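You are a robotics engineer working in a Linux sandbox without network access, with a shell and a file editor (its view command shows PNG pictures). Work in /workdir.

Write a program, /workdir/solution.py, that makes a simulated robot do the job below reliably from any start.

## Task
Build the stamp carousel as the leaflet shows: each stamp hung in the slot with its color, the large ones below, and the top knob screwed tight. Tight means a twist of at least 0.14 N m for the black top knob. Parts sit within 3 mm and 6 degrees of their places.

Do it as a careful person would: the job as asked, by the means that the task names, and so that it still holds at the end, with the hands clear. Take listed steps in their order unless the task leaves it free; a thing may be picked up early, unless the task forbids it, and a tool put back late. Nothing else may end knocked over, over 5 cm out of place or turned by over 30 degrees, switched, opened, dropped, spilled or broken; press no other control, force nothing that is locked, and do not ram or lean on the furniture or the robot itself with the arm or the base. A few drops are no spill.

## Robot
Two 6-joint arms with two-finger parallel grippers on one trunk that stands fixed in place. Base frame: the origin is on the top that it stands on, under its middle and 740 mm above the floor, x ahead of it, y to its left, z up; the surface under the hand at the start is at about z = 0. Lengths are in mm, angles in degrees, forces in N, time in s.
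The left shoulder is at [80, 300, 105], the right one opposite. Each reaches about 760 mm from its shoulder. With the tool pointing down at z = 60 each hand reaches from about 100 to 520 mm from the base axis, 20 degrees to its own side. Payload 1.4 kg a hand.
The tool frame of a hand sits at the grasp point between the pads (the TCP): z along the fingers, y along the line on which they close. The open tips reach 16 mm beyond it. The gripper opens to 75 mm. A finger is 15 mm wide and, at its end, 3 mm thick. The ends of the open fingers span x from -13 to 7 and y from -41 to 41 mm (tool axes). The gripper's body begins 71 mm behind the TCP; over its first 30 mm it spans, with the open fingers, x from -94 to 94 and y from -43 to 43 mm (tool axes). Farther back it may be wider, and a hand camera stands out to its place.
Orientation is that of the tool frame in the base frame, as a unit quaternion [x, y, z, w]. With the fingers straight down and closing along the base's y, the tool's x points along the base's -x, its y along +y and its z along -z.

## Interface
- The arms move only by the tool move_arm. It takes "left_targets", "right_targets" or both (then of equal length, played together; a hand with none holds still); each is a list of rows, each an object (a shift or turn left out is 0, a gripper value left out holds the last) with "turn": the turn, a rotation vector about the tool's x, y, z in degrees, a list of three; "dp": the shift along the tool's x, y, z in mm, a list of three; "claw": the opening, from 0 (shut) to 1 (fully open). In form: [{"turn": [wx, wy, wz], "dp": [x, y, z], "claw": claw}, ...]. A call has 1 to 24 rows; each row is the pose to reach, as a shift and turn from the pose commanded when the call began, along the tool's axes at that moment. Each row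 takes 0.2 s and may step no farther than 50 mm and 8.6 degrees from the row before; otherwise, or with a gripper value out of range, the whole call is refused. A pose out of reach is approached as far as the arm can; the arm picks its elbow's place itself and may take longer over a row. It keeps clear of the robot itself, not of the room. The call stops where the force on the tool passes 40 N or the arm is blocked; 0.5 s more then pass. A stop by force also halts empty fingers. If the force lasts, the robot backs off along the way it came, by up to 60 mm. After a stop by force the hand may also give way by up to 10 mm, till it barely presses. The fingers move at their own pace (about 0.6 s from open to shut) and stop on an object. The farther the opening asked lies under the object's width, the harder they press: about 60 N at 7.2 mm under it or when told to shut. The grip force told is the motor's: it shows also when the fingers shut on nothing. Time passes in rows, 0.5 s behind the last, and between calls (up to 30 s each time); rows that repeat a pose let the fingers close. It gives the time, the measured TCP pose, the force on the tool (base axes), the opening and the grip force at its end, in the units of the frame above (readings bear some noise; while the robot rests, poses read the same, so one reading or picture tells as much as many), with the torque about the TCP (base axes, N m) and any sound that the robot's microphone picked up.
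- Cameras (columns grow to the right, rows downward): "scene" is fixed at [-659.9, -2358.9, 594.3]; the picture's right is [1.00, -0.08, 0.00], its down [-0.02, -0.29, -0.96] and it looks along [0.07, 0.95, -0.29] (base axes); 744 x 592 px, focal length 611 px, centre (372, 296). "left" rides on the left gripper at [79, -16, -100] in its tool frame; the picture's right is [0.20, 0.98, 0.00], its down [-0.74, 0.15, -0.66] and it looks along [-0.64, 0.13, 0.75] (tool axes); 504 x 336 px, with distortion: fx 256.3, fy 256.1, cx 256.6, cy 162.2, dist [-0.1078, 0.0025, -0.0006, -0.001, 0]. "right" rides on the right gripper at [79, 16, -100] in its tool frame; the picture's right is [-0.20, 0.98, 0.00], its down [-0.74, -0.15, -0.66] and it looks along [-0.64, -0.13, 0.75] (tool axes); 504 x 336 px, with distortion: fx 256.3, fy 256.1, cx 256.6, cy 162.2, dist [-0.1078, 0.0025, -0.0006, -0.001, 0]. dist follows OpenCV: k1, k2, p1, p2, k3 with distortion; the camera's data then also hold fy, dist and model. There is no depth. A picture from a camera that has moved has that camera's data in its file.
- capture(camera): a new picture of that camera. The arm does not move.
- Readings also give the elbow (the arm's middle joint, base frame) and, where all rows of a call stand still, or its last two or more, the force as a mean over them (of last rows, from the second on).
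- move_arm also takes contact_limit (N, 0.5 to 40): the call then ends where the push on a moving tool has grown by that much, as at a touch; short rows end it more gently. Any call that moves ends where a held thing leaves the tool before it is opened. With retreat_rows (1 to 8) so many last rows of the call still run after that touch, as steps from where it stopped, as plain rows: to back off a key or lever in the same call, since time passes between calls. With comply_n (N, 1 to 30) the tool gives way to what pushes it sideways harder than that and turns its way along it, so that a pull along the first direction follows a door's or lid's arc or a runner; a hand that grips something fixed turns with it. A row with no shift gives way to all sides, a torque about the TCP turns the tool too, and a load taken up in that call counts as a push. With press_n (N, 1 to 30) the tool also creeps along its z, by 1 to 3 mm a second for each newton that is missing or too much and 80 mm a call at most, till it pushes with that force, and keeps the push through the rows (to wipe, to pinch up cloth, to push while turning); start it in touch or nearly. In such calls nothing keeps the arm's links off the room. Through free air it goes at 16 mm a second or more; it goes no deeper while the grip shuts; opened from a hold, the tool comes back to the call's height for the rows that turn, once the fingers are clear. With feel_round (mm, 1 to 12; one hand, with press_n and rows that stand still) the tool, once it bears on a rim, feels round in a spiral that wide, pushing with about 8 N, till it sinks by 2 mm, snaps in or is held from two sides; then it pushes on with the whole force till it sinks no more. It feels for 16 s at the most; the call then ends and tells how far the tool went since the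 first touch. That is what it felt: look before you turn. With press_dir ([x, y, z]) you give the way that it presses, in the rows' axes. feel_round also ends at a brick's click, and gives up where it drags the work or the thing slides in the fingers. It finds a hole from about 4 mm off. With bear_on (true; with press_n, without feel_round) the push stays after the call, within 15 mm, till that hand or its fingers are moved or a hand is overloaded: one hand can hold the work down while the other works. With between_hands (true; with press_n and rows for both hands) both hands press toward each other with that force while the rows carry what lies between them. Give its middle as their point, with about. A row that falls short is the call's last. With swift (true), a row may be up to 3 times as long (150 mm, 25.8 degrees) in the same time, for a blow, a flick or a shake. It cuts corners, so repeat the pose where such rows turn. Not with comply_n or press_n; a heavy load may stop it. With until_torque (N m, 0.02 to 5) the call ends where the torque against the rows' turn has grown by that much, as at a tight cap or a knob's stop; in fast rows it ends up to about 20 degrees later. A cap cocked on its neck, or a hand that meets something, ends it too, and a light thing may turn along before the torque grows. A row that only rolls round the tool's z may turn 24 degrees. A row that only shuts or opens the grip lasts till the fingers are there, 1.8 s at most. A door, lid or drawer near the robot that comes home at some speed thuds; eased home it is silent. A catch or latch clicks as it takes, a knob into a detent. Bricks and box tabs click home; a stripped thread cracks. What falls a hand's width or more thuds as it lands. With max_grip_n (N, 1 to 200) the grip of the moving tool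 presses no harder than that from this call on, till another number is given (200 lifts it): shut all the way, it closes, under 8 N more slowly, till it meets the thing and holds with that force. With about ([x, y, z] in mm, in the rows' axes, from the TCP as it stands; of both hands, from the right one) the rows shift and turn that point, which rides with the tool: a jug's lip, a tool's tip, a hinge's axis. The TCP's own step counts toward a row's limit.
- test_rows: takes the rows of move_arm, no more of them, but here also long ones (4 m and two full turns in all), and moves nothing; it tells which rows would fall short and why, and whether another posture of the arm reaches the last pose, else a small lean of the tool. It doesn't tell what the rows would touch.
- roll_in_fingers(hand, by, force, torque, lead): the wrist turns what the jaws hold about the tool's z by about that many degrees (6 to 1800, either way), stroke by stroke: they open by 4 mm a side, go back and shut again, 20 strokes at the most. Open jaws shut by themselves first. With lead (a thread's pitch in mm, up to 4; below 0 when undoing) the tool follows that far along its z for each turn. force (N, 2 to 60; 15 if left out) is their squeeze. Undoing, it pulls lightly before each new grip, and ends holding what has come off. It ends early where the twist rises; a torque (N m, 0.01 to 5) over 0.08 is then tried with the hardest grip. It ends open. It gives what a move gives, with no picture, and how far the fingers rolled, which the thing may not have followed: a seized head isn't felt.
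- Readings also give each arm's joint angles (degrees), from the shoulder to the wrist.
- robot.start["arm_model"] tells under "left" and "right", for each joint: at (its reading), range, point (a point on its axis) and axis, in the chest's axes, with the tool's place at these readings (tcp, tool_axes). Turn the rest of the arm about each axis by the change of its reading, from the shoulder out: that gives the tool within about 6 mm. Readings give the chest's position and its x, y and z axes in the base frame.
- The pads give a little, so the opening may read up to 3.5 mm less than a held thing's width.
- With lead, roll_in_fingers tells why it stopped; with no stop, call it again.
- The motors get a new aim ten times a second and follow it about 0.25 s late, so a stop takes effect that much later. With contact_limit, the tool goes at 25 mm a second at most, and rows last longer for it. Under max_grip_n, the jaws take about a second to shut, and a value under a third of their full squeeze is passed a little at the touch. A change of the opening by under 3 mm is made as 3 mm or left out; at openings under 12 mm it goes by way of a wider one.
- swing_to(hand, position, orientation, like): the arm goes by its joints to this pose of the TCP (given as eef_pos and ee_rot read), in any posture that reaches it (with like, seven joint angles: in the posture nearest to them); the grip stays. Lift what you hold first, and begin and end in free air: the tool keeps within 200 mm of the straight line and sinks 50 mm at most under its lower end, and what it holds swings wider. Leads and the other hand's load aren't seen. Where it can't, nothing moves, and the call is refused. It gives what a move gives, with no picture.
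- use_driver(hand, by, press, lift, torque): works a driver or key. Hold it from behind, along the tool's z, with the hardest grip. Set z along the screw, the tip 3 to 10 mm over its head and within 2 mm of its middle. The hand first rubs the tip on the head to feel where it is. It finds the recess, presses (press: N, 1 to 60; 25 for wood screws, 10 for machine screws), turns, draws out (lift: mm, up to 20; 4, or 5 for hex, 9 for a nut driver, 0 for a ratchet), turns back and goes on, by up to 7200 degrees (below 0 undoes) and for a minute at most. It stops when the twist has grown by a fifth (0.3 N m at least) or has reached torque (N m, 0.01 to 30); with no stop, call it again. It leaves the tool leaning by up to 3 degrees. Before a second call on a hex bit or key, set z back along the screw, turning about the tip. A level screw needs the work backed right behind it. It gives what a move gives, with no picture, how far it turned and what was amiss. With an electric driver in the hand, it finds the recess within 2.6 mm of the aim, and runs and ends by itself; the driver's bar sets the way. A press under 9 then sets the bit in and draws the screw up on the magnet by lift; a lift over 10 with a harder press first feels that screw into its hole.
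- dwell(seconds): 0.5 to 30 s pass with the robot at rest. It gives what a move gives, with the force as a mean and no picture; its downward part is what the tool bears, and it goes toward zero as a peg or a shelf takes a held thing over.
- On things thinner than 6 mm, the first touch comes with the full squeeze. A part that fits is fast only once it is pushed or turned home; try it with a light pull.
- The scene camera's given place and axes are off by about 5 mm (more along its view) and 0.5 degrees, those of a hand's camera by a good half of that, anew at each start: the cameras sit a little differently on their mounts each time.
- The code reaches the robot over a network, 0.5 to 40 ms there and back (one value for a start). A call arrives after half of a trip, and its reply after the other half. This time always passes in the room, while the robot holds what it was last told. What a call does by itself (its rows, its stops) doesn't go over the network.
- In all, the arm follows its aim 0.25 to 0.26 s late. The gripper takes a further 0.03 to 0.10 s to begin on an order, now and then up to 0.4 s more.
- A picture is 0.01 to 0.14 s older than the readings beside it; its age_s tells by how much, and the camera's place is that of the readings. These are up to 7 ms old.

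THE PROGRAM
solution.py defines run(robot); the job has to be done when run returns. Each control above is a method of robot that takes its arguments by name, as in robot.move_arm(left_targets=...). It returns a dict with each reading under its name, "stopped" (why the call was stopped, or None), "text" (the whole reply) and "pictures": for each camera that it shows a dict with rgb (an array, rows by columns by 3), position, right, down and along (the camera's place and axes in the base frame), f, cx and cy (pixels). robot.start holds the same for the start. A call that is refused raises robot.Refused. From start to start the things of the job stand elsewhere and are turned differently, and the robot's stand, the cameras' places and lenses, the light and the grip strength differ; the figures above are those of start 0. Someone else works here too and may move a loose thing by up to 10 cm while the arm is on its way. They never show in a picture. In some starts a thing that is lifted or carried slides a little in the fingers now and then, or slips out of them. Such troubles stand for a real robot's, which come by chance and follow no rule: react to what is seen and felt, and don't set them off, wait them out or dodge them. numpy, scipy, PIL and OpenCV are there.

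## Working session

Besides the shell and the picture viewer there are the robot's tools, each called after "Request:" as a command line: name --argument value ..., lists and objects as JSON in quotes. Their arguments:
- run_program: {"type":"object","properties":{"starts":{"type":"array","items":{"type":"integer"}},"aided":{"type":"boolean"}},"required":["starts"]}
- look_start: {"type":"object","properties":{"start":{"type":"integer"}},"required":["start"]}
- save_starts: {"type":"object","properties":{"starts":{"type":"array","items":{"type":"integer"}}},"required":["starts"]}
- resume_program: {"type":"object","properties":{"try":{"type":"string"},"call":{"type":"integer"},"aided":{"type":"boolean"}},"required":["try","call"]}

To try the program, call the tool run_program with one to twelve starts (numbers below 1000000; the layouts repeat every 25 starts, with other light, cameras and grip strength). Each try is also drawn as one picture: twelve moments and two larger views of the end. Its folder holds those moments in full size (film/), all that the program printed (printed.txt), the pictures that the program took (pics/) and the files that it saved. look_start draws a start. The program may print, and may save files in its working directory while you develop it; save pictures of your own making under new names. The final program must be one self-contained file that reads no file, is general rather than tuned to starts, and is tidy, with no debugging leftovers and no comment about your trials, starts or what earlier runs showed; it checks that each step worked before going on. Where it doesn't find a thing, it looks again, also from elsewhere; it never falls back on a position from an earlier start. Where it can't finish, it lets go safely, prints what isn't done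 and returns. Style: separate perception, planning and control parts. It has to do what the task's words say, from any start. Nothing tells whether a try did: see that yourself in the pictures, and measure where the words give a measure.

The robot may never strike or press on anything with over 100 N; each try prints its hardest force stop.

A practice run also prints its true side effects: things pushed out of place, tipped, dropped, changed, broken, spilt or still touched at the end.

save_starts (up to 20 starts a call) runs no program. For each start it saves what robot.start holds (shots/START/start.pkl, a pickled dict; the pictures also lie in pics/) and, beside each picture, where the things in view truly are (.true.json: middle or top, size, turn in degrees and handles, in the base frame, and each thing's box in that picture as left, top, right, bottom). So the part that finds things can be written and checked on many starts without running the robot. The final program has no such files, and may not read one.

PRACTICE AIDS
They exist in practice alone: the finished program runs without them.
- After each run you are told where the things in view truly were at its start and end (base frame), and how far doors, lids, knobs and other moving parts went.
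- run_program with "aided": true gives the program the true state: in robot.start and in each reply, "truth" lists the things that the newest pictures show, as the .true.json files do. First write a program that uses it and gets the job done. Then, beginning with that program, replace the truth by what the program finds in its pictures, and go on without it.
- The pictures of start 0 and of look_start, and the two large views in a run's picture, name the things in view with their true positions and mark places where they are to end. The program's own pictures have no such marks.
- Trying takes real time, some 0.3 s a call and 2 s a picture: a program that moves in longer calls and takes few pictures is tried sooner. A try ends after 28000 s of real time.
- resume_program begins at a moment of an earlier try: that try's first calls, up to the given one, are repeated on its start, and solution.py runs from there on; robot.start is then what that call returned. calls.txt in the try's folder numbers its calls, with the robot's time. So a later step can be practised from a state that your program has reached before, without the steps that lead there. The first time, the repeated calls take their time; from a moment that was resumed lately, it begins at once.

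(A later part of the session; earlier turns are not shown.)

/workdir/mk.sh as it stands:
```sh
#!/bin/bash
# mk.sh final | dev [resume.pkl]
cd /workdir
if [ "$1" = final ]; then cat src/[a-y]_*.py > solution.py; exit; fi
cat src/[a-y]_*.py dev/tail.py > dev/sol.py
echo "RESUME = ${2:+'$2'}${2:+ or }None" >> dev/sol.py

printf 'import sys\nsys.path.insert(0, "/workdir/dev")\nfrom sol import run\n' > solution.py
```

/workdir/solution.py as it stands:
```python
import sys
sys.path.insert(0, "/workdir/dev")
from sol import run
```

```bash
cd /workdir && wc -l src/* dev/tail.py mk.sh && cat src/a_geometry.py src/b_arm.py src/c_parts.py
```

```text
   108 src/a_geometry.py
   124 src/b_arm.py
   129 src/c_parts.py
   180 src/d_view.py
    87 src/e_map.py
   158 src/f_find.py
   292 src/f_scene.py
   196 src/g_space.py
   376 src/h_plan.py
   166 src/k_control.py
   335 src/l_skills.py
   186 src/m_job.py
    73 dev/tail.py
     8 mk.sh
  2418 total
import copy
import functools
import itertools
from contextlib import contextmanager, suppress
from dataclasses import dataclass, field, replace

import cv2
import numpy as np
from scipy.optimize import linear_sum_assignment
from scipy.spatial.transform import Rotation

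# ======================================================================================
# Geometry. Lengths are in mm, angles in degrees; poses are 4 x 4 matrices (or stacks).
# ======================================================================================

RAD = np.pi / 180
UP = np.array([0.0, 0.0, 1.0])


def rot(axis, angle):
    """Rotation matrices about the axis 0, 1 or 2, for one angle or an array of them."""
    angle = np.asarray(angle, float) * RAD
    i, j = (axis + 1) % 3, (axis + 2) % 3
    matrix = np.zeros(angle.shape + (3, 3))
    matrix[..., axis, axis] = 1
    matrix[..., i, i] = matrix[..., j, j] = np.cos(angle)
    matrix[..., j, i] = np.sin(angle)
    matrix[..., i, j] = -np.sin(angle)
    return matrix


def frame(rotation=np.eye(3), position=(0.0, 0.0, 0.0)):
    rotation, position = np.asarray(rotation, float), np.asarray(position, float)
    pose = np.zeros(np.broadcast_shapes(rotation.shape[:-2], position.shape[:-1]) + (4, 4))
    pose[..., :3, :3] = rotation
    pose[..., :3, 3] = position
    pose[..., 3, 3] = 1
    return pose


def standing(x, y, z=0.0, yaw=0.0):
    return frame(rot(2, yaw), np.stack(np.broadcast_arrays(x, y, z), -1))


def inverse(pose):
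    back = np.swapaxes(pose[..., :3, :3], -1, -2)
    return frame(back, -(back @ pose[..., :3, 3:])[..., 0])


def apply(pose, points):
    """Points (n x 3) of a pose's frame in the parent frame, for each pose of a stack."""
    return np.asarray(points, float) @ np.swapaxes(pose[..., :3, :3], -1, -2) + pose[..., None, :3, 3]


def shifted(pose, shift):
    return frame(pose[..., :3, :3], pose[..., :3, 3] + shift)


def from_twist(twist):
    """The pose for a shift and a rotation vector, given as six numbers."""
    return frame(Rotation.from_rotvec(twist[..., 3:], degrees=True).as_matrix(), twist[..., :3])


def to_twist(pose):
    return np.concatenate([pose[..., :3, 3], Rotation.from_matrix(pose[..., :3, :3]).as_rotvec(degrees=True)], -1)


def gap(a, b):
    """Distance and angle between two poses."""
    twist = to_twist(inverse(a) @ b)
    return np.linalg.norm(twist[:3]), np.linalg.norm(twist[3:])


def between(a, b, shares):
    """Poses on the straight way from a to b."""
    return a @ from_twist(np.outer(shares, to_twist(inverse(a) @ b)))


def heading(vector):
    return np.arctan2(vector[..., 1], vector[..., 0]) / RAD


def direction(angle):
    return rot(2, angle)[..., 0]


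def yaw_of(pose):
    return heading(pose[..., :3, 0])


def lean_of(pose):
    return np.arccos(np.clip(pose[..., 2, 2], -1, 1)) / RAD


def wrap(angle, period=360):
    return (angle + period / 2) % period - period / 2


def unit(vectors):
    return vectors / np.maximum(np.linalg.norm(vectors, axis=-1, keepdims=True), 1e-9)


def circle(radius, z=0.0, count=32, centre=(0.0, 0.0)):
    return direction(np.arange(count) * 360 / count) * radius + [centre[0], centre[1], z]


def box(x, y, z):
    return np.array(list(itertools.product(x, y, z)), float)


# ======================================================================================
# The arms. Joints are counted so that both arms are alike, each in the frame of its base.
# ======================================================================================

SIDES = {"left": 1, "right": -1}
JOINT_LOW = np.array([-148.0, -88.0, 2.0, -88.0, -88.0, -118.0])
JOINT_HIGH = np.array([148.0, 118.0, 175.0, 88.0, 88.0, 118.0])
JOINT_LEVERS = np.array([7, 7, 6, 4, 4, 2.5])
SHOULDER = np.array([20.0, 0.0, 105.0])
UPPER_ARM, FOREARM, FOREARM_BEND, WRIST = 264.0, 252.24, 13.76, 74.0
TOOL_OFFSET = np.array([44.0, 0.0, 166.3])
FULL_OPENING, SHUT = 75.0, 3.0
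# A finger, layer by layer in the tool's frame: z, its least x and its thickness.
FINGER = np.array([(-64, -56, 26), (-45, -58, 21.5), (-12, -29, 7.5), (1.5, -17, 5.2), (16, -3, 2.7)])
FINGER_EDGE = 7.5


def arm_base(hand):
    return standing(60.0, 300.0 * SIDES[hand])


def links(joints):
    """The shoulder, elbow, forearm's end and wrist, and the pose of the tool."""
    q = np.moveaxis(np.asarray(joints, float), -1, 0)
    swivel = rot(2, q[0])
    palm = swivel @ rot(1, q[1] + q[2] + q[3])
    shoulder = swivel @ SHOULDER
    elbow = shoulder + (swivel @ rot(1, q[1]))[..., 2] * UPPER_ARM
    knuckle = elbow + (swivel @ rot(1, q[1] + q[2] - FOREARM_BEND))[..., 2] * FOREARM
    wrist = knuckle + palm[..., 2] * WRIST
    rotation = palm @ rot(0, q[4]) @ rot(2, q[5])
    return np.stack([shoulder, elbow, knuckle, wrist], -2), frame(rotation, wrist + rotation @ TOOL_OFFSET)


def solve_joints(pose):
    """The joints for a pose of the tool, elbow up; NaN where the arm is too short."""
    wrist = pose[..., :3, 3] - pose[..., :3, :3] @ TOOL_OFFSET
    swivel = heading(wrist)
    turn = rot(2, -swivel) @ pose[..., :3, :3]
    pitch = np.arctan2(turn[..., 0, 2], turn[..., 2, 2]) / RAD % 360
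    out = np.hypot(wrist[..., 0], wrist[..., 1]) - SHOULDER[0] - WRIST * np.sin(pitch * RAD)
    up = wrist[..., 2] - SHOULDER[2] - WRIST * np.cos(pitch * RAD)
    cosine = (out ** 2 + up ** 2 - UPPER_ARM ** 2 - FOREARM ** 2) / (2 * UPPER_ARM * FOREARM)
    bend = np.arccos(np.where(abs(cosine) < 1, cosine, np.nan))
    lift = (np.arctan2(out, up) - np.arctan2(FOREARM * np.sin(bend), UPPER_ARM + FOREARM * cosine)) / RAD
    elbow = bend / RAD + FOREARM_BEND
    sway = np.arcsin(np.clip(-turn[..., 1, 2], -1, 1)) / RAD
    roll = np.arctan2(turn[..., 1, 0], turn[..., 1, 1]) / RAD
    return np.stack([swivel, lift, elbow, pitch - lift - elbow, sway, roll], -1)


def joint_room(joints):
    """How far the joints are from their nearest limit; negative where there is no solution."""
    return np.nan_to_num(np.minimum(joints - JOINT_LOW, JOINT_HIGH - joints).min(-1), nan=-90)


def gravity_load(joints, own=1.0, payload=0.0):
    """The torque in N m on each joint from the arm's own weight and from a payload in kg."""
    points, tool = links(joints)
    shoulder, elbow, knuckle, wrist = np.moveaxis(points, -2, 0)
    weights = [((shoulder + elbow) / 2, 1.2), ((elbow + knuckle) / 2, 1.0), (knuckle, 0.4), (wrist, 0.4),
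               (wrist + 60 * tool[..., :3, 2], 0.6)]
    weights = [(centre, own * mass) for centre, mass in weights] + [(tool[..., :3, 3], payload)]
    pitch_axis = rot(2, joints[..., 0])[..., 1]
    sway_axis = np.cross(pitch_axis, wrist - knuckle) / WRIST
    load = np.zeros(joints.shape)
    for joint, pivot, axis, first in ((1, shoulder, pitch_axis, 0), (2, elbow, pitch_axis, 1),
                                      (3, knuckle, pitch_axis, 3), (4, wrist, sway_axis, 4)):
        moment = sum((centre - pivot) * mass for centre, mass in weights[first:]) * 9.81e-3
        load[..., joint] = moment[..., 0] * axis[..., 1] - moment[..., 1] * axis[..., 0]
    return load


def finger_hulls(opening):
    corners = np.array([corner for z, back, thick in FINGER for corner in
                        ((back, 0, z), (back, 3, z), (FINGER_EDGE, 0, z), (FINGER_EDGE, thick, z))])
    return [(corners + [0, opening / 2, 0]) * [1, side, 1] for side in (-1, 1)]


def tool_pose(position, yaw, tilt):
    """The tool pointing down, then tilted toward the heading yaw; the jaws close level."""
    return frame(rot(2, yaw) @ rot(1, 180 - np.asarray(tilt, float)), position)


class ArmModel:
    """Where the tool and its camera truly are for given readings of the joints."""

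    BASE, OFFSET, FLEX, PLAY, MOUNT = (slice(start, start + 6) for start in range(0, 30, 6))
    USUAL = np.r_[np.zeros(12), 0, 0.04, 0.04, 0.3, 0.75, 0, -0.18, -0.05, -0.05, -0.05, -0.14, -0.1, np.zeros(6)]
    SPREAD = np.r_[15, 10, 5, 1.5, 1.5, 0.01, 2, 2, 2, 4, 3, 3, 0.001, 0.03, 0.03, 0.3, 0.4, 0.001,
                   0.08, 0.06, 0.06, 0.08, 0.08, 0.08, 2.5, 2.5, 2.5, 0.4, 0.4, 0.4]

    def __init__(self, hand, errors=USUAL):
        self.hand = hand
        self.revise(errors)

    def revise(self, errors):
        side = SIDES[self.hand]
        axes = np.c_[[0.203 * side, 0.979, 0], [-0.739, 0.152 * side, -0.656], [-0.642, 0.134 * side, 0.755]]
        mount = frame(Rotation.from_matrix(axes).as_matrix(), [79, -16 * side, -100])
        self.errors = errors
        self.base = arm_base(self.hand) @ from_twist(errors[self.BASE])
        self.mount = mount @ from_twist(errors[self.MOUNT])

    def _slip(self, joints, sense):
        errors = self.errors
        return errors[self.OFFSET] + errors[self.FLEX] * gravity_load(joints) + errors[self.PLAY] * sense

    def links(self, joints, sense=0.0):
        """sense is, for each joint, the way that its motor last pushed (-1 to 1)."""
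        points, tool = links(joints + self._slip(joints, sense))
        return apply(self.base, points), self.base @ tool

    def tool(self, joints, sense=0.0):
        return self.links(joints, sense)[1]

    def camera(self, joints, sense=0.0):
        return self.tool(joints, sense) @ self.mount

    def joints(self, pose, sense=0.0):
        true = solve_joints(inverse(self.base) @ pose)
        return true - self._slip(true - self.errors[self.OFFSET], sense)


# ======================================================================================
# The kit. A part's frame is on its axis, in its underside, with z up.
# ======================================================================================

@dataclass
class Solid:
    """A convex piece of a part. One without paint only hides what is behind it."""
    points: np.ndarray
    paint: str

    def may_hide(self, other, eye):
        """Pieces are stacked along z, so the one on the eye's side of their border is in front."""
        low, high = self.points[:, 2].min(), self.points[:, 2].max()
        if low >= other.points[:, 2].max() - 0.01:
            return eye[2] > low
        return high <= other.points[:, 2].min() + 0.01 and eye[2] < high


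@dataclass
class Mark:
    """An edge on a face: its points, the way out of its paint and the way the face looks."""
    points: np.ndarray
    outward: np.ndarray
    facing: np.ndarray
    paint: str


@dataclass
class Shape:
    """What can be seen of a part, the middle of its most striking piece, and what else is in the way."""
    solids: list
    marks: list
    middle: float
    discs: list = field(default_factory=list)

    @property
    def bulk(self):
        return [solid.points for solid in self.solids] + self.discs

    @property
    def points(self):
        return np.concatenate(self.bulk)

    @property
    def sparse_points(self):
        return np.concatenate([hull[::1 + len(hull) // 30] for hull in self.bulk])

    @property
    def radius(self):
        return np.linalg.norm(self.points[:, :2], axis=1).max()


def turned(paint, *rings, count=32):
    """A convex solid of revolution through the (radius, z) rings."""
    return Solid(np.concatenate([circle(radius, z, count) for radius, z in rings]), paint)


def ring(paint, radius, z, count=16, centre=(0.0, 0.0)):
    return Mark(circle(radius, z, count, centre), circle(1, 0, count), np.tile(UP, (count, 1)), paint)


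BORE, NECK, BLOCK_TOP, PLATE_TOP, HUB_RADIUS, HUB_TOP = 4.5, 4.2, 15.3, 4.0, 12.0, 30.0
SLOT_HALF_WIDTH, SLOT_DEPTH, SEAT_INSET, DOT_RADIUS, DOT_INSET = 5.25, 23.25, 18.5, 8.5, 40.5
FOOT_RADIUS, FOOT_TOP, POST_RADIUS, POST_TOP, KNOB_START, PITCH = 60.0, 18.0, 4.0, 208.0, 204.0, 1.25


def stamp_shape(half_length, half_width, head_radius, head_bottom):
    top = head_bottom + 18.5
    return Shape([Solid(box((-half_length, half_length), (-half_width, half_width), (0, BLOCK_TOP)), "wood"),
                  turned("handle", (7.5, BLOCK_TOP), (NECK, 21)),
                  turned("handle", (NECK, 21), (NECK, head_bottom)),
                  turned("handle", (head_radius, head_bottom), (head_radius, top - 5.6),
                         (0.78 * head_radius, top - 1.7), (0.65 * head_radius, top))], [], head_bottom + 8)


def wheel_shape(radius, slots):
    marks = [ring("bore", BORE, HUB_TOP), ring("plate", HUB_RADIUS, HUB_TOP, 24)]
    rim = direction(np.linspace(9, 360 / slots - 9, 12))
    flank = np.linspace(radius - SLOT_DEPTH + 5, radius - 7, 5)
    edges = np.concatenate([rim * radius, box(flank, [-SLOT_HALF_WIDTH], [0]), box(flank, [SLOT_HALF_WIDTH], [0]),
                            box([radius - SLOT_DEPTH], (-1.5, 0, 1.5), [0])]) + PLATE_TOP * UP
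    outward = np.concatenate([rim, [[0, 1, 0]] * 5, [[0, -1, 0]] * 5, [[1, 0, 0]] * 3])
    for turn in rot(2, np.arange(slots) * 360 / slots):
        marks.append(ring("dot", DOT_RADIUS, PLATE_TOP, 16, turn[:2, 0] * (radius - DOT_INSET)))
        marks.append(Mark(edges @ turn.T, outward @ turn.T, np.tile(UP, (len(edges), 1)), "plate"))
    plate = turned("", (radius, 0), (radius, PLATE_TOP), (0.7 * radius, 0), (0.4 * radius, 0)).points
    return Shape([turned("", (HUB_RADIUS, PLATE_TOP), (HUB_RADIUS, HUB_TOP - 0.1))], marks, PLATE_TOP, [plate])


def tube_shape(paint, radius, height):
    return Shape([turned(paint, (radius, 0), (radius, height))], [ring("bore", BORE, height)], 0.6 * height)


STAMPS = {"large stamp": (18.5, 10, 11.5, 44.6), "small stamp": (12, 7.9, 9.5, 38.6)}
WHEELS = {"large wheel": (87.5, 8), "small wheel": (70.0, 6)}
SHAPES = {**{kind: stamp_shape(*sizes) for kind, sizes in STAMPS.items()},
          **{kind: wheel_shape(*sizes) for kind, sizes in WHEELS.items()},
          "long sleeve": tube_shape("walnut", 11, 65), "short sleeve": tube_shape("walnut", 11, 45),
          "collar": tube_shape("brass", 14, 8),
          "knob": Shape([turned("black", (9, 0), (9, 15)), turned("black", (15, 15), (15, 26.3), (11.4, 29.3))], [], 22),
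          "foot": Shape([turned("iron", (FOOT_RADIUS, 0), (FOOT_RADIUS, 8.4), (54, 10), (12, FOOT_TOP), count=64)],
                        [], 8, [turned("", (POST_RADIUS, FOOT_TOP), (POST_RADIUS, POST_TOP)).points])}
COLORS = {"red": (178, 50, 43), "orange": (211, 110, 36), "yellow": (211, 175, 41), "green": (67, 139, 65),
          "blue": (56, 84, 182), "teal": (50, 165, 160), "purple": (112, 66, 158), "pink": (229, 146, 177),
          "black": (40, 40, 40)}
LARGE_COLORS = ("red", "orange", "yellow", "green", "blue", "teal", "purple", "pink")
SMALL_COLORS = ("red", "orange", "yellow", "green", "blue", "black")
PALETTES = {"large stamp": LARGE_COLORS, "large wheel": LARGE_COLORS,
            "small stamp": SMALL_COLORS, "small wheel": SMALL_COLORS}
COUNTS = {kind: len(PALETTES[kind]) if kind in STAMPS else 1 for kind in SHAPES}
# The leaflet: what goes on the post, in order, at which height, and which stamps a wheel carries.
SEATS = {"long sleeve": 18.0, "large wheel": 83.0, "short sleeve": 113.0, "small wheel": 158.0,
         "collar": 188.0, "knob": 196.0}
CARRIES = {"large wheel": "large stamp", "small wheel": "small stamp"}


def slot_pose(wheel, angle, out=0.0, up=0.0):
    """A stamp in the frame of a wheel of this kind: in the slot at that angle, its label outward."""
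    radius, head_bottom = WHEELS[wheel][0], STAMPS[CARRIES[wheel]][3]
    return standing(0, 0, 0, angle) @ standing(radius - SEAT_INSET + out, 0, PLATE_TOP - head_bottom + up, 90)


def hung_shape(wheel):
    """A stamp in its slot, with the plate that hides some of it."""
    stamp = SHAPES[CARRIES[wheel]]
    plate = Solid(apply(inverse(slot_pose(wheel, 0)), SHAPES[wheel].discs[0]), "")
    return Shape(stamp.solids + [plate], [], stamp.middle)
```

```bash
cd /workdir && cat src/d_view.py src/e_map.py src/f_find.py
```

```text
# ======================================================================================
# Perception: pictures, outlines and fitting a shape to a picture
# ======================================================================================

class View:
    """A picture of a hand camera and how its arm stood. Points are given in the camera's frame."""

    def __init__(self, picture, model, joints, sense, opening):
        self.model, self.joints, self.sense = model, joints, sense
        self.rgb = picture["rgb"].astype(np.float32)
        self.light = (self.rgb / 255) ** 2.2
        self.size = np.array(self.rgb.shape[1::-1])
        self.focal = np.array([picture["f"], picture.get("fy", picture["f"])], float)
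        self.centre = np.array([picture["cx"], picture["cy"]], float)
        self.lens = np.array(picture.get("dist", np.zeros(5)), float)
        self.hidden = np.zeros(self.rgb.shape[:2], np.uint8)
        for hull in finger_hulls(opening):
            self.cover(self.hidden, apply(inverse(model.mount), hull), 4)
        self.hidden[int(0.78 * self.size[1]):, int(0.12 * self.size[0]):int(0.88 * self.size[0])] = 1

    @property
    def pose(self):
        return self.model.camera(self.joints, self.sense)

    def project(self, points):
        """Pixels of the points; what is far outside the picture stays outside."""
        flat = points[..., :2] / np.maximum(points[..., 2:], 1.0)
        x, y = flat[..., 0], flat[..., 1]
        k1, k2, p1, p2, k3 = self.lens
        r2 = np.minimum(x * x + y * y, 2.6)
        scale = 1 + r2 * (k1 + r2 * (k2 + r2 * k3))
        near = r2 < 2.6
        bent = np.stack([x * scale + near * (2 * p1 * x * y + p2 * (r2 + 2 * x * x)),
                         y * scale + near * (2 * p2 * x * y + p1 * (r2 + 2 * y * y))], -1)
        return np.clip(bent * self.focal + self.centre, -5000, 5000)

    def locate(self, points):
        """Pixels of points that are given in the base frame, and their distances."""
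        local = apply(inverse(self.pose), points.reshape(-1, 3)).reshape(points.shape)
        return np.where(local[..., 2:] > 20, self.project(local), -5000), np.linalg.norm(local, axis=-1)

    def sample(self, pixels, image=None):
        """Colors (or the values of another image of this size) at the pixels."""
        image = self.rgb if image is None else image
        shape = pixels.shape[:-1] + image.shape[2:]
        count = pixels.size // 2
        grid = np.zeros((count // 512 + 1, 512, 2), np.float32)
        grid.reshape(-1, 2)[:count] = pixels.reshape(-1, 2)
        values = cv2.remap(image, grid, None, cv2.INTER_LINEAR, borderMode=cv2.BORDER_REPLICATE)
        return values.reshape((-1,) + image.shape[2:])[:count].reshape(shape)

    def shows(self, pixels, border=3):
        inside = np.all((pixels >= border) & (pixels < self.size - 1 - border), -1)
        at = np.clip(np.rint(pixels), 0, self.size - 1).astype(int)
        return inside & (self.hidden[at[..., 1], at[..., 0]] == 0)

    def cover(self, mask, points, margin=2):
        """Paints the convex hull of the points into the mask."""
        if points[:, 2].min() > 5:
            hull = cv2.convexHull(np.rint(self.project(points)).astype(np.int32))
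            cv2.fillConvexPoly(mask, hull, 1)
            if margin:
                cv2.polylines(mask, [hull], True, 1, 2 * margin)

    def without(self, hulls, margin=2):
        """The same view with these convex things hidden as well."""
        other = copy.copy(self)
        other.hidden = self.hidden.copy()
        for points in hulls:
            self.cover(other.hidden, points, margin)
        return other


@dataclass
class Outline:
    """Samples of a shape's visible edges: where they are on the shape and in the picture."""
    points: np.ndarray
    pixels: np.ndarray
    normals: np.ndarray
    paints: np.ndarray

    def only(self, keep):
        return Outline(self.points[keep], self.pixels[keep], self.normals[keep], self.paints[keep])


def outline(view, shape, pose, spacing=2.0):
    """The edges of a shape at this pose in the camera's frame; normals point out of the paint."""
    eye = inverse(pose)[:3, 3]
    hulls, parts = [], []
    for solid in shape.solids:
        pixels = view.project(apply(pose, solid.points))
        order = cv2.convexHull(pixels.astype(np.float32), returnPoints=False)[:, 0]
        corners = pixels[order]
        sides = np.roll(corners, -1, 0) - corners
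        normals = unit(sides[:, ::-1] * [1, -1])
        hulls.append((corners, normals))
        if solid.paint:
            ends = np.r_[0, np.cumsum(np.linalg.norm(sides, axis=1))]
            count = int(np.clip(ends[-1] / spacing, 12, 160))
            along = np.interp((np.arange(count) + 0.5) / count * ends[-1], ends, np.arange(len(ends)))
            side = np.minimum(along.astype(int), len(order) - 1)
            first, second = solid.points[order[side]], solid.points[np.roll(order, -1)[side]]
            parts.append((solid, first + (second - first) * (along - side)[:, None], normals[side]))
    for mark in shape.marks:
        seen = np.sum(unit(eye - mark.points) * mark.facing, 1) > 0.12
        points = mark.points[seen]
        step = view.project(apply(pose, points + 0.1 * np.cross(mark.facing, mark.outward)[seen]))
        pixels = view.project(apply(pose, points))
        normals = unit((step - pixels)[:, ::-1] * [1, -1])
        outward = view.project(apply(pose, points + 0.1 * mark.outward[seen])) - pixels
        parts.append((mark, points, normals * np.sign(np.sum(normals * outward, 1))[:, None]))
    kept = []
    for owner, points, normals in parts:
        pixels = view.project(apply(pose, points))
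        keep = view.shows(pixels) & (apply(pose, points)[:, 2] > 20)
        for solid, (corners, sides) in zip(shape.solids, hulls):
            if solid is not owner and (solid.paint == owner.paint or solid.may_hide(owner, eye)):
                keep &= (pixels @ sides.T - np.sum(corners * sides, 1)).max(1, initial=-1) > 1.0
        kept.append((points[keep], pixels[keep], normals[keep], np.full(keep.sum(), owner.paint, object)))
    return Outline(*(np.concatenate(column) for column in zip(*kept)))


def find_edges(view, line, reach):
    """For each sample, the offset along its normal to the nearest clear edge, and its contrast."""
    steps = np.arange(-reach - 2, reach + 2.01, 0.5)
    light = view.sample(line.pixels[:, None] + line.normals[:, None] * steps[:, None], view.light)
    shade = 255 * light ** (1 / 2.2)
    slope = np.linalg.norm(shade[:, 2:] - shade[:, :-2], axis=2)
    steps = steps[1:-1]
    peak = np.zeros(slope.shape, bool)
    peak[:, 3:-3] = (slope[:, 3:-3] >= slope[:, 2:-4]) & (slope[:, 3:-3] >= slope[:, 4:-2])
    merit = peak * slope / (slope + 15) * np.exp(-0.5 * (steps / reach) ** 2)
    best, each = merit.argmax(1), np.arange(len(merit))
    contrast = np.where(merit.max(1) > 0, slope[each, best], 0)
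    rise = light[:, 2:] - light[:, :-2]
    rise = np.sum(rise * unit(rise[each, best])[:, None], 2) * (abs(steps - steps[best, None]) <= 1.5)
    weight = np.maximum(rise - 0.55 * rise.max(1, keepdims=True), 0)
    return (weight * steps).sum(1) / np.maximum(weight.sum(1), 1e-9), contrast


@dataclass
class Fit:
    """A shape's pose in the camera's frame and how well the picture supports it.

    pull is the twist by which the picture alone would move the pose on.
    """
    pose: np.ndarray
    information: np.ndarray
    pull: np.ndarray
    support: float
    samples: int


def fit_shape(view, shape, pose, slack, reaches=(5, 3, 2, 1.5), prior=None):
    """Moves the pose onto the picture's edges.

    slack gives, along and about the shape's axes, how far the prior pose may be off.
    """
    prior = pose if prior is None else prior
    stiffness = np.diag(1 / np.square(slack, dtype=float))
    nudges = from_twist(0.01 * np.eye(6))
    for reach in reaches:
        line = outline(view, shape, pose)
        if len(line.points) < 10:
            return Fit(pose, np.zeros((6, 6)), np.zeros(6), 0.0, 0)
        offsets, contrast = find_edges(view, line, reach)
        moved = view.project(apply(pose @ nudges, line.points))
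        jacobian = np.sum((moved - line.pixels) * line.normals, 2).T / 0.01
        trust = contrast ** 2 / (contrast ** 2 + 8.0 ** 2) / 0.5 ** 2
        away, step = to_twist(inverse(prior) @ pose), np.zeros(6)
        for scale in np.geomspace(reach * 0.6, max(0.35, reach * 0.15), 5):
            weight = trust / (1 + ((offsets - jacobian @ step) / scale) ** 2) ** 2
            information = jacobian.T @ (jacobian * weight[:, None])
            step = np.linalg.solve(information + stiffness, jacobian.T @ (weight * offsets) - stiffness @ away)
        pose = pose @ from_twist(step)
    support = np.mean((abs(offsets - jacobian @ step) < 0.8) & (contrast > 5))
    pull = np.linalg.solve(information + 0.01 * np.eye(6), jacobian.T @ (weight * (offsets - jacobian @ step)))
    return Fit(pose, information, pull, support, len(offsets))


# ======================================================================================
# Perception: one map of the table and the errors of both arms, from all that was seen
# ======================================================================================

class Place:
    """Where a part rested for a while: its x, y and yaw are refined as it is seen."""

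    def __init__(self, pose, rest=np.eye(4)):
        level = pose @ inverse(rest)
        self.values, self.rest = np.r_[level[:2, 3], yaw_of(level)], rest

    @property
    def pose(self):
        return standing(*self.values[:2], 0, self.values[2]) @ self.rest


class Attached:
    """Where a part is that rides on something else with a pose: a hand, the post or a wheel."""

    def __init__(self, base, offset):
        self.base, self.offset = base, offset

    @property
    def pose(self):
        return self.base.pose @ self.offset


class Sighting:
    """The fit of a part at a place in one picture."""

    FLOOR = np.diag(np.square([0.3, 0.3, 0.3, 0.12, 0.12, 0.12]))

    def __init__(self, view, fit, place):
        self.model, self.joints, self.sense = view.model, view.joints, view.sense
        self.back, self.pull, self.place, self.rest = inverse(fit.pose), fit.pull, place, place.rest
        spread = np.linalg.inv(0.25 * fit.information + 1e-4 * np.eye(6)) + self.FLOOR
        self.scale = np.linalg.inv(np.linalg.cholesky(spread))


class Map:
    def __init__(self):
        self.models = {hand: ArmModel(hand) for hand in SIDES}
        self.sightings = []

    def knows(self, model):
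        """Whether this arm's camera has seen enough to tell how the arm truly stands."""
        return len({tuple(sighting.joints) for sighting in self.sightings if sighting.model is model}) >= 3

    @staticmethod
    def _misses(model, sightings):
        """How far each sighting lies from the map, in units of its own uncertainty, and the
        slopes of that by the model's errors and by the place's values."""
        joints, senses, backs, pulls, scales, rests, values = map(np.array, zip(*[
            (one.joints, one.sense, one.back, one.pull, one.scale, one.rest, one.place.values) for one in sightings]))

        def misses(errors, values):
            cameras = ArmModel(model.hand, errors).camera(joints, senses)
            seen = inverse(cameras) @ standing(values[:, 0], values[:, 1], 0, values[:, 2]) @ rests
            return np.einsum("nij,nj->ni", scales, to_twist(backs @ seen) - pulls)

        now = misses(model.errors, values)
        nudged = [misses(model.errors + row[:-3], values + row[-3:]) for row in 0.001 * np.eye(len(model.errors) + 3)]
        return now, np.moveaxis(nudged - now, 0, -1) / 0.001

    def adjust(self, tolerances=(3,)):
        """Refines places and arm models; sightings far beyond the tolerance count for little."""
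        places = list(dict.fromkeys(sighting.place for sighting in self.sightings))
        count = len(ArmModel.USUAL)
        index = {place: 2 * count + 3 * number + np.arange(3) for number, place in enumerate(places)}
        firmness = np.r_[np.tile(ArmModel.SPREAD, 2) ** -2.0, np.full(3 * len(places), 1e-4)]
        for tolerance in tolerances:
            normal, moment = np.diag(firmness), np.zeros(len(firmness))
            for first, model in zip((0, count), self.models.values()):
                moment[first:first + count] = (ArmModel.USUAL - model.errors) / ArmModel.SPREAD ** 2
                own = [sighting for sighting in self.sightings if sighting.model is model]
                for sighting, miss, slope in zip(own, *self._misses(model, own)) if own else ():
                    used = np.r_[first:first + count, index[sighting.place]]
                    weight = 1 / (1 + miss @ miss / tolerance ** 2)
                    normal[np.ix_(used, used)] += weight * slope.T @ slope
                    moment[used] -= weight * slope.T @ miss
            step = np.linalg.solve(normal, moment)
            for first, model in zip((0, count), self.models.values()):
                model.revise(model.errors + step[first:first + count])
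            for place in places:
                place.values = place.values + step[index[place]]


# ======================================================================================
# Perception: searching pictures for parts and reading their colors
# ======================================================================================

def table_grid(x, y, step):
    """Points (rows x columns x 3) on the table between these bounds."""
    return np.stack(np.meshgrid(np.arange(*x, step), np.arange(*y, step), [0.0], indexing="ij"), -1)[:, :, 0]


def peaks(grid, merit, apart, least):
    """The grid's points where the merit is the highest within so many steps, best first."""
    merit = merit.astype(np.float32)
    top = (merit >= cv2.dilate(merit, np.ones((2 * apart + 1,) * 2))) & (merit > least)
    return grid[top][np.argsort(-merit[top])]


def disc_sums(values, weights, radius):
    """Over a disc around each cell: the weighted sum, the weights' sum and the area."""
    disc = cv2.getStructuringElement(cv2.MORPH_ELLIPSE, (2 * int(radius) + 1,) * 2).astype(np.float32)
    return np.array([cv2.filter2D(np.float32(cells), -1, disc, borderType=cv2.BORDER_CONSTANT)
                     for cells in (values * weights, weights)] + [np.full(values.shape, disc.sum())])


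def find_wheel(view, kind, grid):
    """The best fit of a wheel anywhere on the table, even if the camera's place is known badly."""
    radius, slots = WHEELS[kind]
    cells = radius / (grid[1, 0, 0] - grid[0, 0, 0])
    pixels, distance = view.locate(grid)
    shade, shown = np.log(view.sample(pixels)[..., 2] + 10), view.shows(pixels) & (distance < 750)
    disc = disc_sums(shade, shown, cells)
    rim = disc_sums(shade, shown, 1.25 * cells) - disc
    contrast = disc[0] / np.maximum(disc[1], 1) - rim[0] / np.maximum(rim[1], 1)
    angles, fits = np.arange(0, 360, 2.5), []
    for spot in peaks(grid, contrast * (disc[1] > 0.55 * disc[2]) * (rim[1] > 0.4 * rim[2]), int(cells), 0.22)[:2]:
        pixels = view.locate(spot + direction(angles) * [[[radius - DOT_INSET]], [[radius - 12]]])[0]
        shade, shown = view.sample(pixels).min(-1), view.shows(pixels)
        wave = np.sum(shown * (np.median(shade) - shade) * np.exp(1j * slots * angles * RAD))
        pose = inverse(view.pose) @ standing(*spot, np.angle(wave, deg=True) / slots)
        fits.append(fit_shape(view, SHAPES[kind], pose, (15, 15, 25, 4, 4, 6), (9, 7, 5, 3, 2, 1.5)))
    return max((fit for fit in fits if fit.support > 0.8 and fit.samples > 120), key=lambda fit: fit.support,
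               default=None)


def blob_spots(views, grid, height, radius):
    """Places over which the pictures show a patch unlike what lies this far around it, best first."""
    total, weight = np.zeros((2,) + grid.shape[:2])
    for view in views:
        pixels, distance = view.locate(grid + height * UP)
        near = view.shows(pixels, border=8) & (distance < 700)
        pixels, distance = pixels[near], distance[near]
        stretch = np.sqrt(1 + np.sum(((pixels - view.centre) / view.focal) ** 2, 1))
        around = pixels + circle(radius, count=8)[:, None, :2] * (view.focal[0] * stretch / distance)[:, None]
        soft = cv2.GaussianBlur(np.log(view.rgb + 10), (0, 0), 0.075 * radius)
        contrast = np.sort(np.linalg.norm(view.sample(around, soft) - view.sample(pixels, soft), axis=-1), 0)[2]
        trust = np.minimum(1, (400 / distance) ** 2)
        total[near] += trust * contrast / (contrast + 0.4)
        weight[near] += trust
    return peaks(grid, cv2.GaussianBlur(total / (weight + 0.5), (0, 0), 0.06 * radius), int(radius / 4), 0.12)


def align(views, shape, poses, reach):
    """Of these poses, each shifted over the table by up to reach, the one that best meets edges."""
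    shifts = box(*[np.linspace(-reach, reach, int(reach) + 1)] * 2, [0])
    total, weight = np.zeros((2, len(poses), len(shifts)))
    for view in views:
        back = inverse(view.pose)
        for number, pose in enumerate(poses):
            line = outline(view, shape, back @ pose, spacing=3)
            if len(line.points) > 10:
                middle = apply(back @ pose, line.points).mean(0)
                pixels = line.pixels + (view.project(middle + shifts @ back[:3, :3].T) - view.project(middle))[:, None]
                step = np.clip(500 / middle[2], 1.2, 3) * line.normals
                contrast = np.linalg.norm(view.sample(pixels + step) - view.sample(pixels - step), axis=-1)
                shown = view.shows(pixels)
                total[number] += np.sum(shown * contrast / (contrast + 25), 1)
                weight[number] += shown.sum(1)
    number, best = np.unravel_index(np.argmax(total / (weight + 10)), total.shape)
    return shifted(poses[number], shifts[best])


def trial(views, kind, spot, rest=np.eye(4)):
    """How well (0 to 1) the pictures agree on a part of this kind near the spot, and its pose."""
    shape = SHAPES[kind]
    pose = align(views, shape, [standing(*spot) @ rest], 30 if kind == "foot" else 14)
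    if kind in STAMPS:
        pose = align(views, shape, pose @ standing(0, 0, 0, np.arange(0, 180, 15)), 4)
    fits = [fit_shape(view, shape, inverse(view.pose) @ pose, (1.5, 1.5, 1, 0.3, 0.3, 5), (3, 2, 1.5))
            for view in views]
    weights = np.minimum([fit.samples for fit in fits], 70)
    return weights @ [fit.support for fit in fits] / (weights.sum() + 8), pose


def sight_quality(view, cameras, points, border=22):
    """How well (0 to 1) each camera pose shows each point, with the lens and mask of this view."""
    local = apply(inverse(cameras), points)
    distance = np.linalg.norm(local, axis=-1)
    steep = (cameras[:, None, 2, 3] - points[:, 2]) / distance
    shown = view.shows(view.project(local), border) & (local[..., 2] > 20)
    return shown * np.minimum(1, (420 / distance) ** 2) * np.clip(steep / 0.6, 0, 1)


def patch_color(view, points, least=0.99):
    """The median color at points of the base frame; NaN if too few of them are shown."""
    pixels = view.locate(points)[0]
    shown = view.shows(pixels)
    return np.median(view.sample(pixels[shown]), 0) if shown.mean() >= least else np.full(3, np.nan)


def handle_color(view, kind, pose):
    radius, bottom = STAMPS[kind][2:]
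    return patch_color(view, apply(pose, box(*[(-0.4 * radius, 0, 0.4 * radius)] * 2, (bottom + 5, bottom + 10))))


def dot_colors(view, kind, pose):
    """The colors of a wheel's dots, free of the cast that the white between them has."""
    radius, slots = WHEELS[kind]
    patch = circle(3.5, PLATE_TOP, 8, (radius - DOT_INSET, 0))
    colors = np.array([patch_color(view, apply(pose @ turn, patch))
                       for turn in standing(0, 0, 0, np.arange(2 * slots) * 180 / slots)])
    whites = colors[1::2][np.isfinite(colors[1::2, 0])]
    return colors[::2] * 220 / (np.median(whites, 0) if len(whites) else np.nan)


def color_distances(colors, names):
    """How unlike each color is to each named one, whatever the brightness; 0 where none was seen."""
    both = np.vstack([colors, [COLORS[name] for name in names]])
    chroma = both - both.mean(1, keepdims=True)
    tints = chroma / (np.linalg.norm(chroma, axis=1) + 0.15 * both.max(1) + 3)[:, None]
    return np.nan_to_num(np.linalg.norm(tints[:len(colors), None] - tints[len(colors):], axis=2))


def median_color(colors):
    colors = np.reshape(colors, (-1, 3))
    colors = colors[np.isfinite(colors[:, 0])]
    return np.median(colors, 0) if len(colors) else np.full(3, np.nan)


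def name_colors(colors, palette):
    """A different name of the palette for each color."""
    return [palette[index] for index in linear_sum_assignment(color_distances(colors, palette) ** 2)[1]]


def label_evidence(view, kind, pose):
    """Above 0 if the picture shows the white label on the block's -y side or bare wood on its +y side."""
    half_length, half_width = STAMPS[kind][:2]
    local = inverse(view.pose) @ pose
    eye = inverse(local)[:3, 3]
    size = abs(unit(eye)[1]) * 10 * view.focal[0] / np.linalg.norm(eye)
    view = view.without([apply(local, SHAPES[kind].solids[-1].points)], 0)
    face = box(np.linspace(-0.75, 0.75, 9) * half_length, [np.sign(eye[1]) * half_width], (6, 8.5, 11))
    pixels = view.project(apply(local, face))
    shown = view.shows(pixels)
    if shown.mean() < 0.6:
        return 0.0
    red, _, blue = view.sample(pixels[shown]).mean(0) + 1
    return -np.sign(eye[1]) * np.clip(blue / red - 0.56, -0.15, 0.15) * np.clip(size - 1.2, 0, 8) ** 1.5
```

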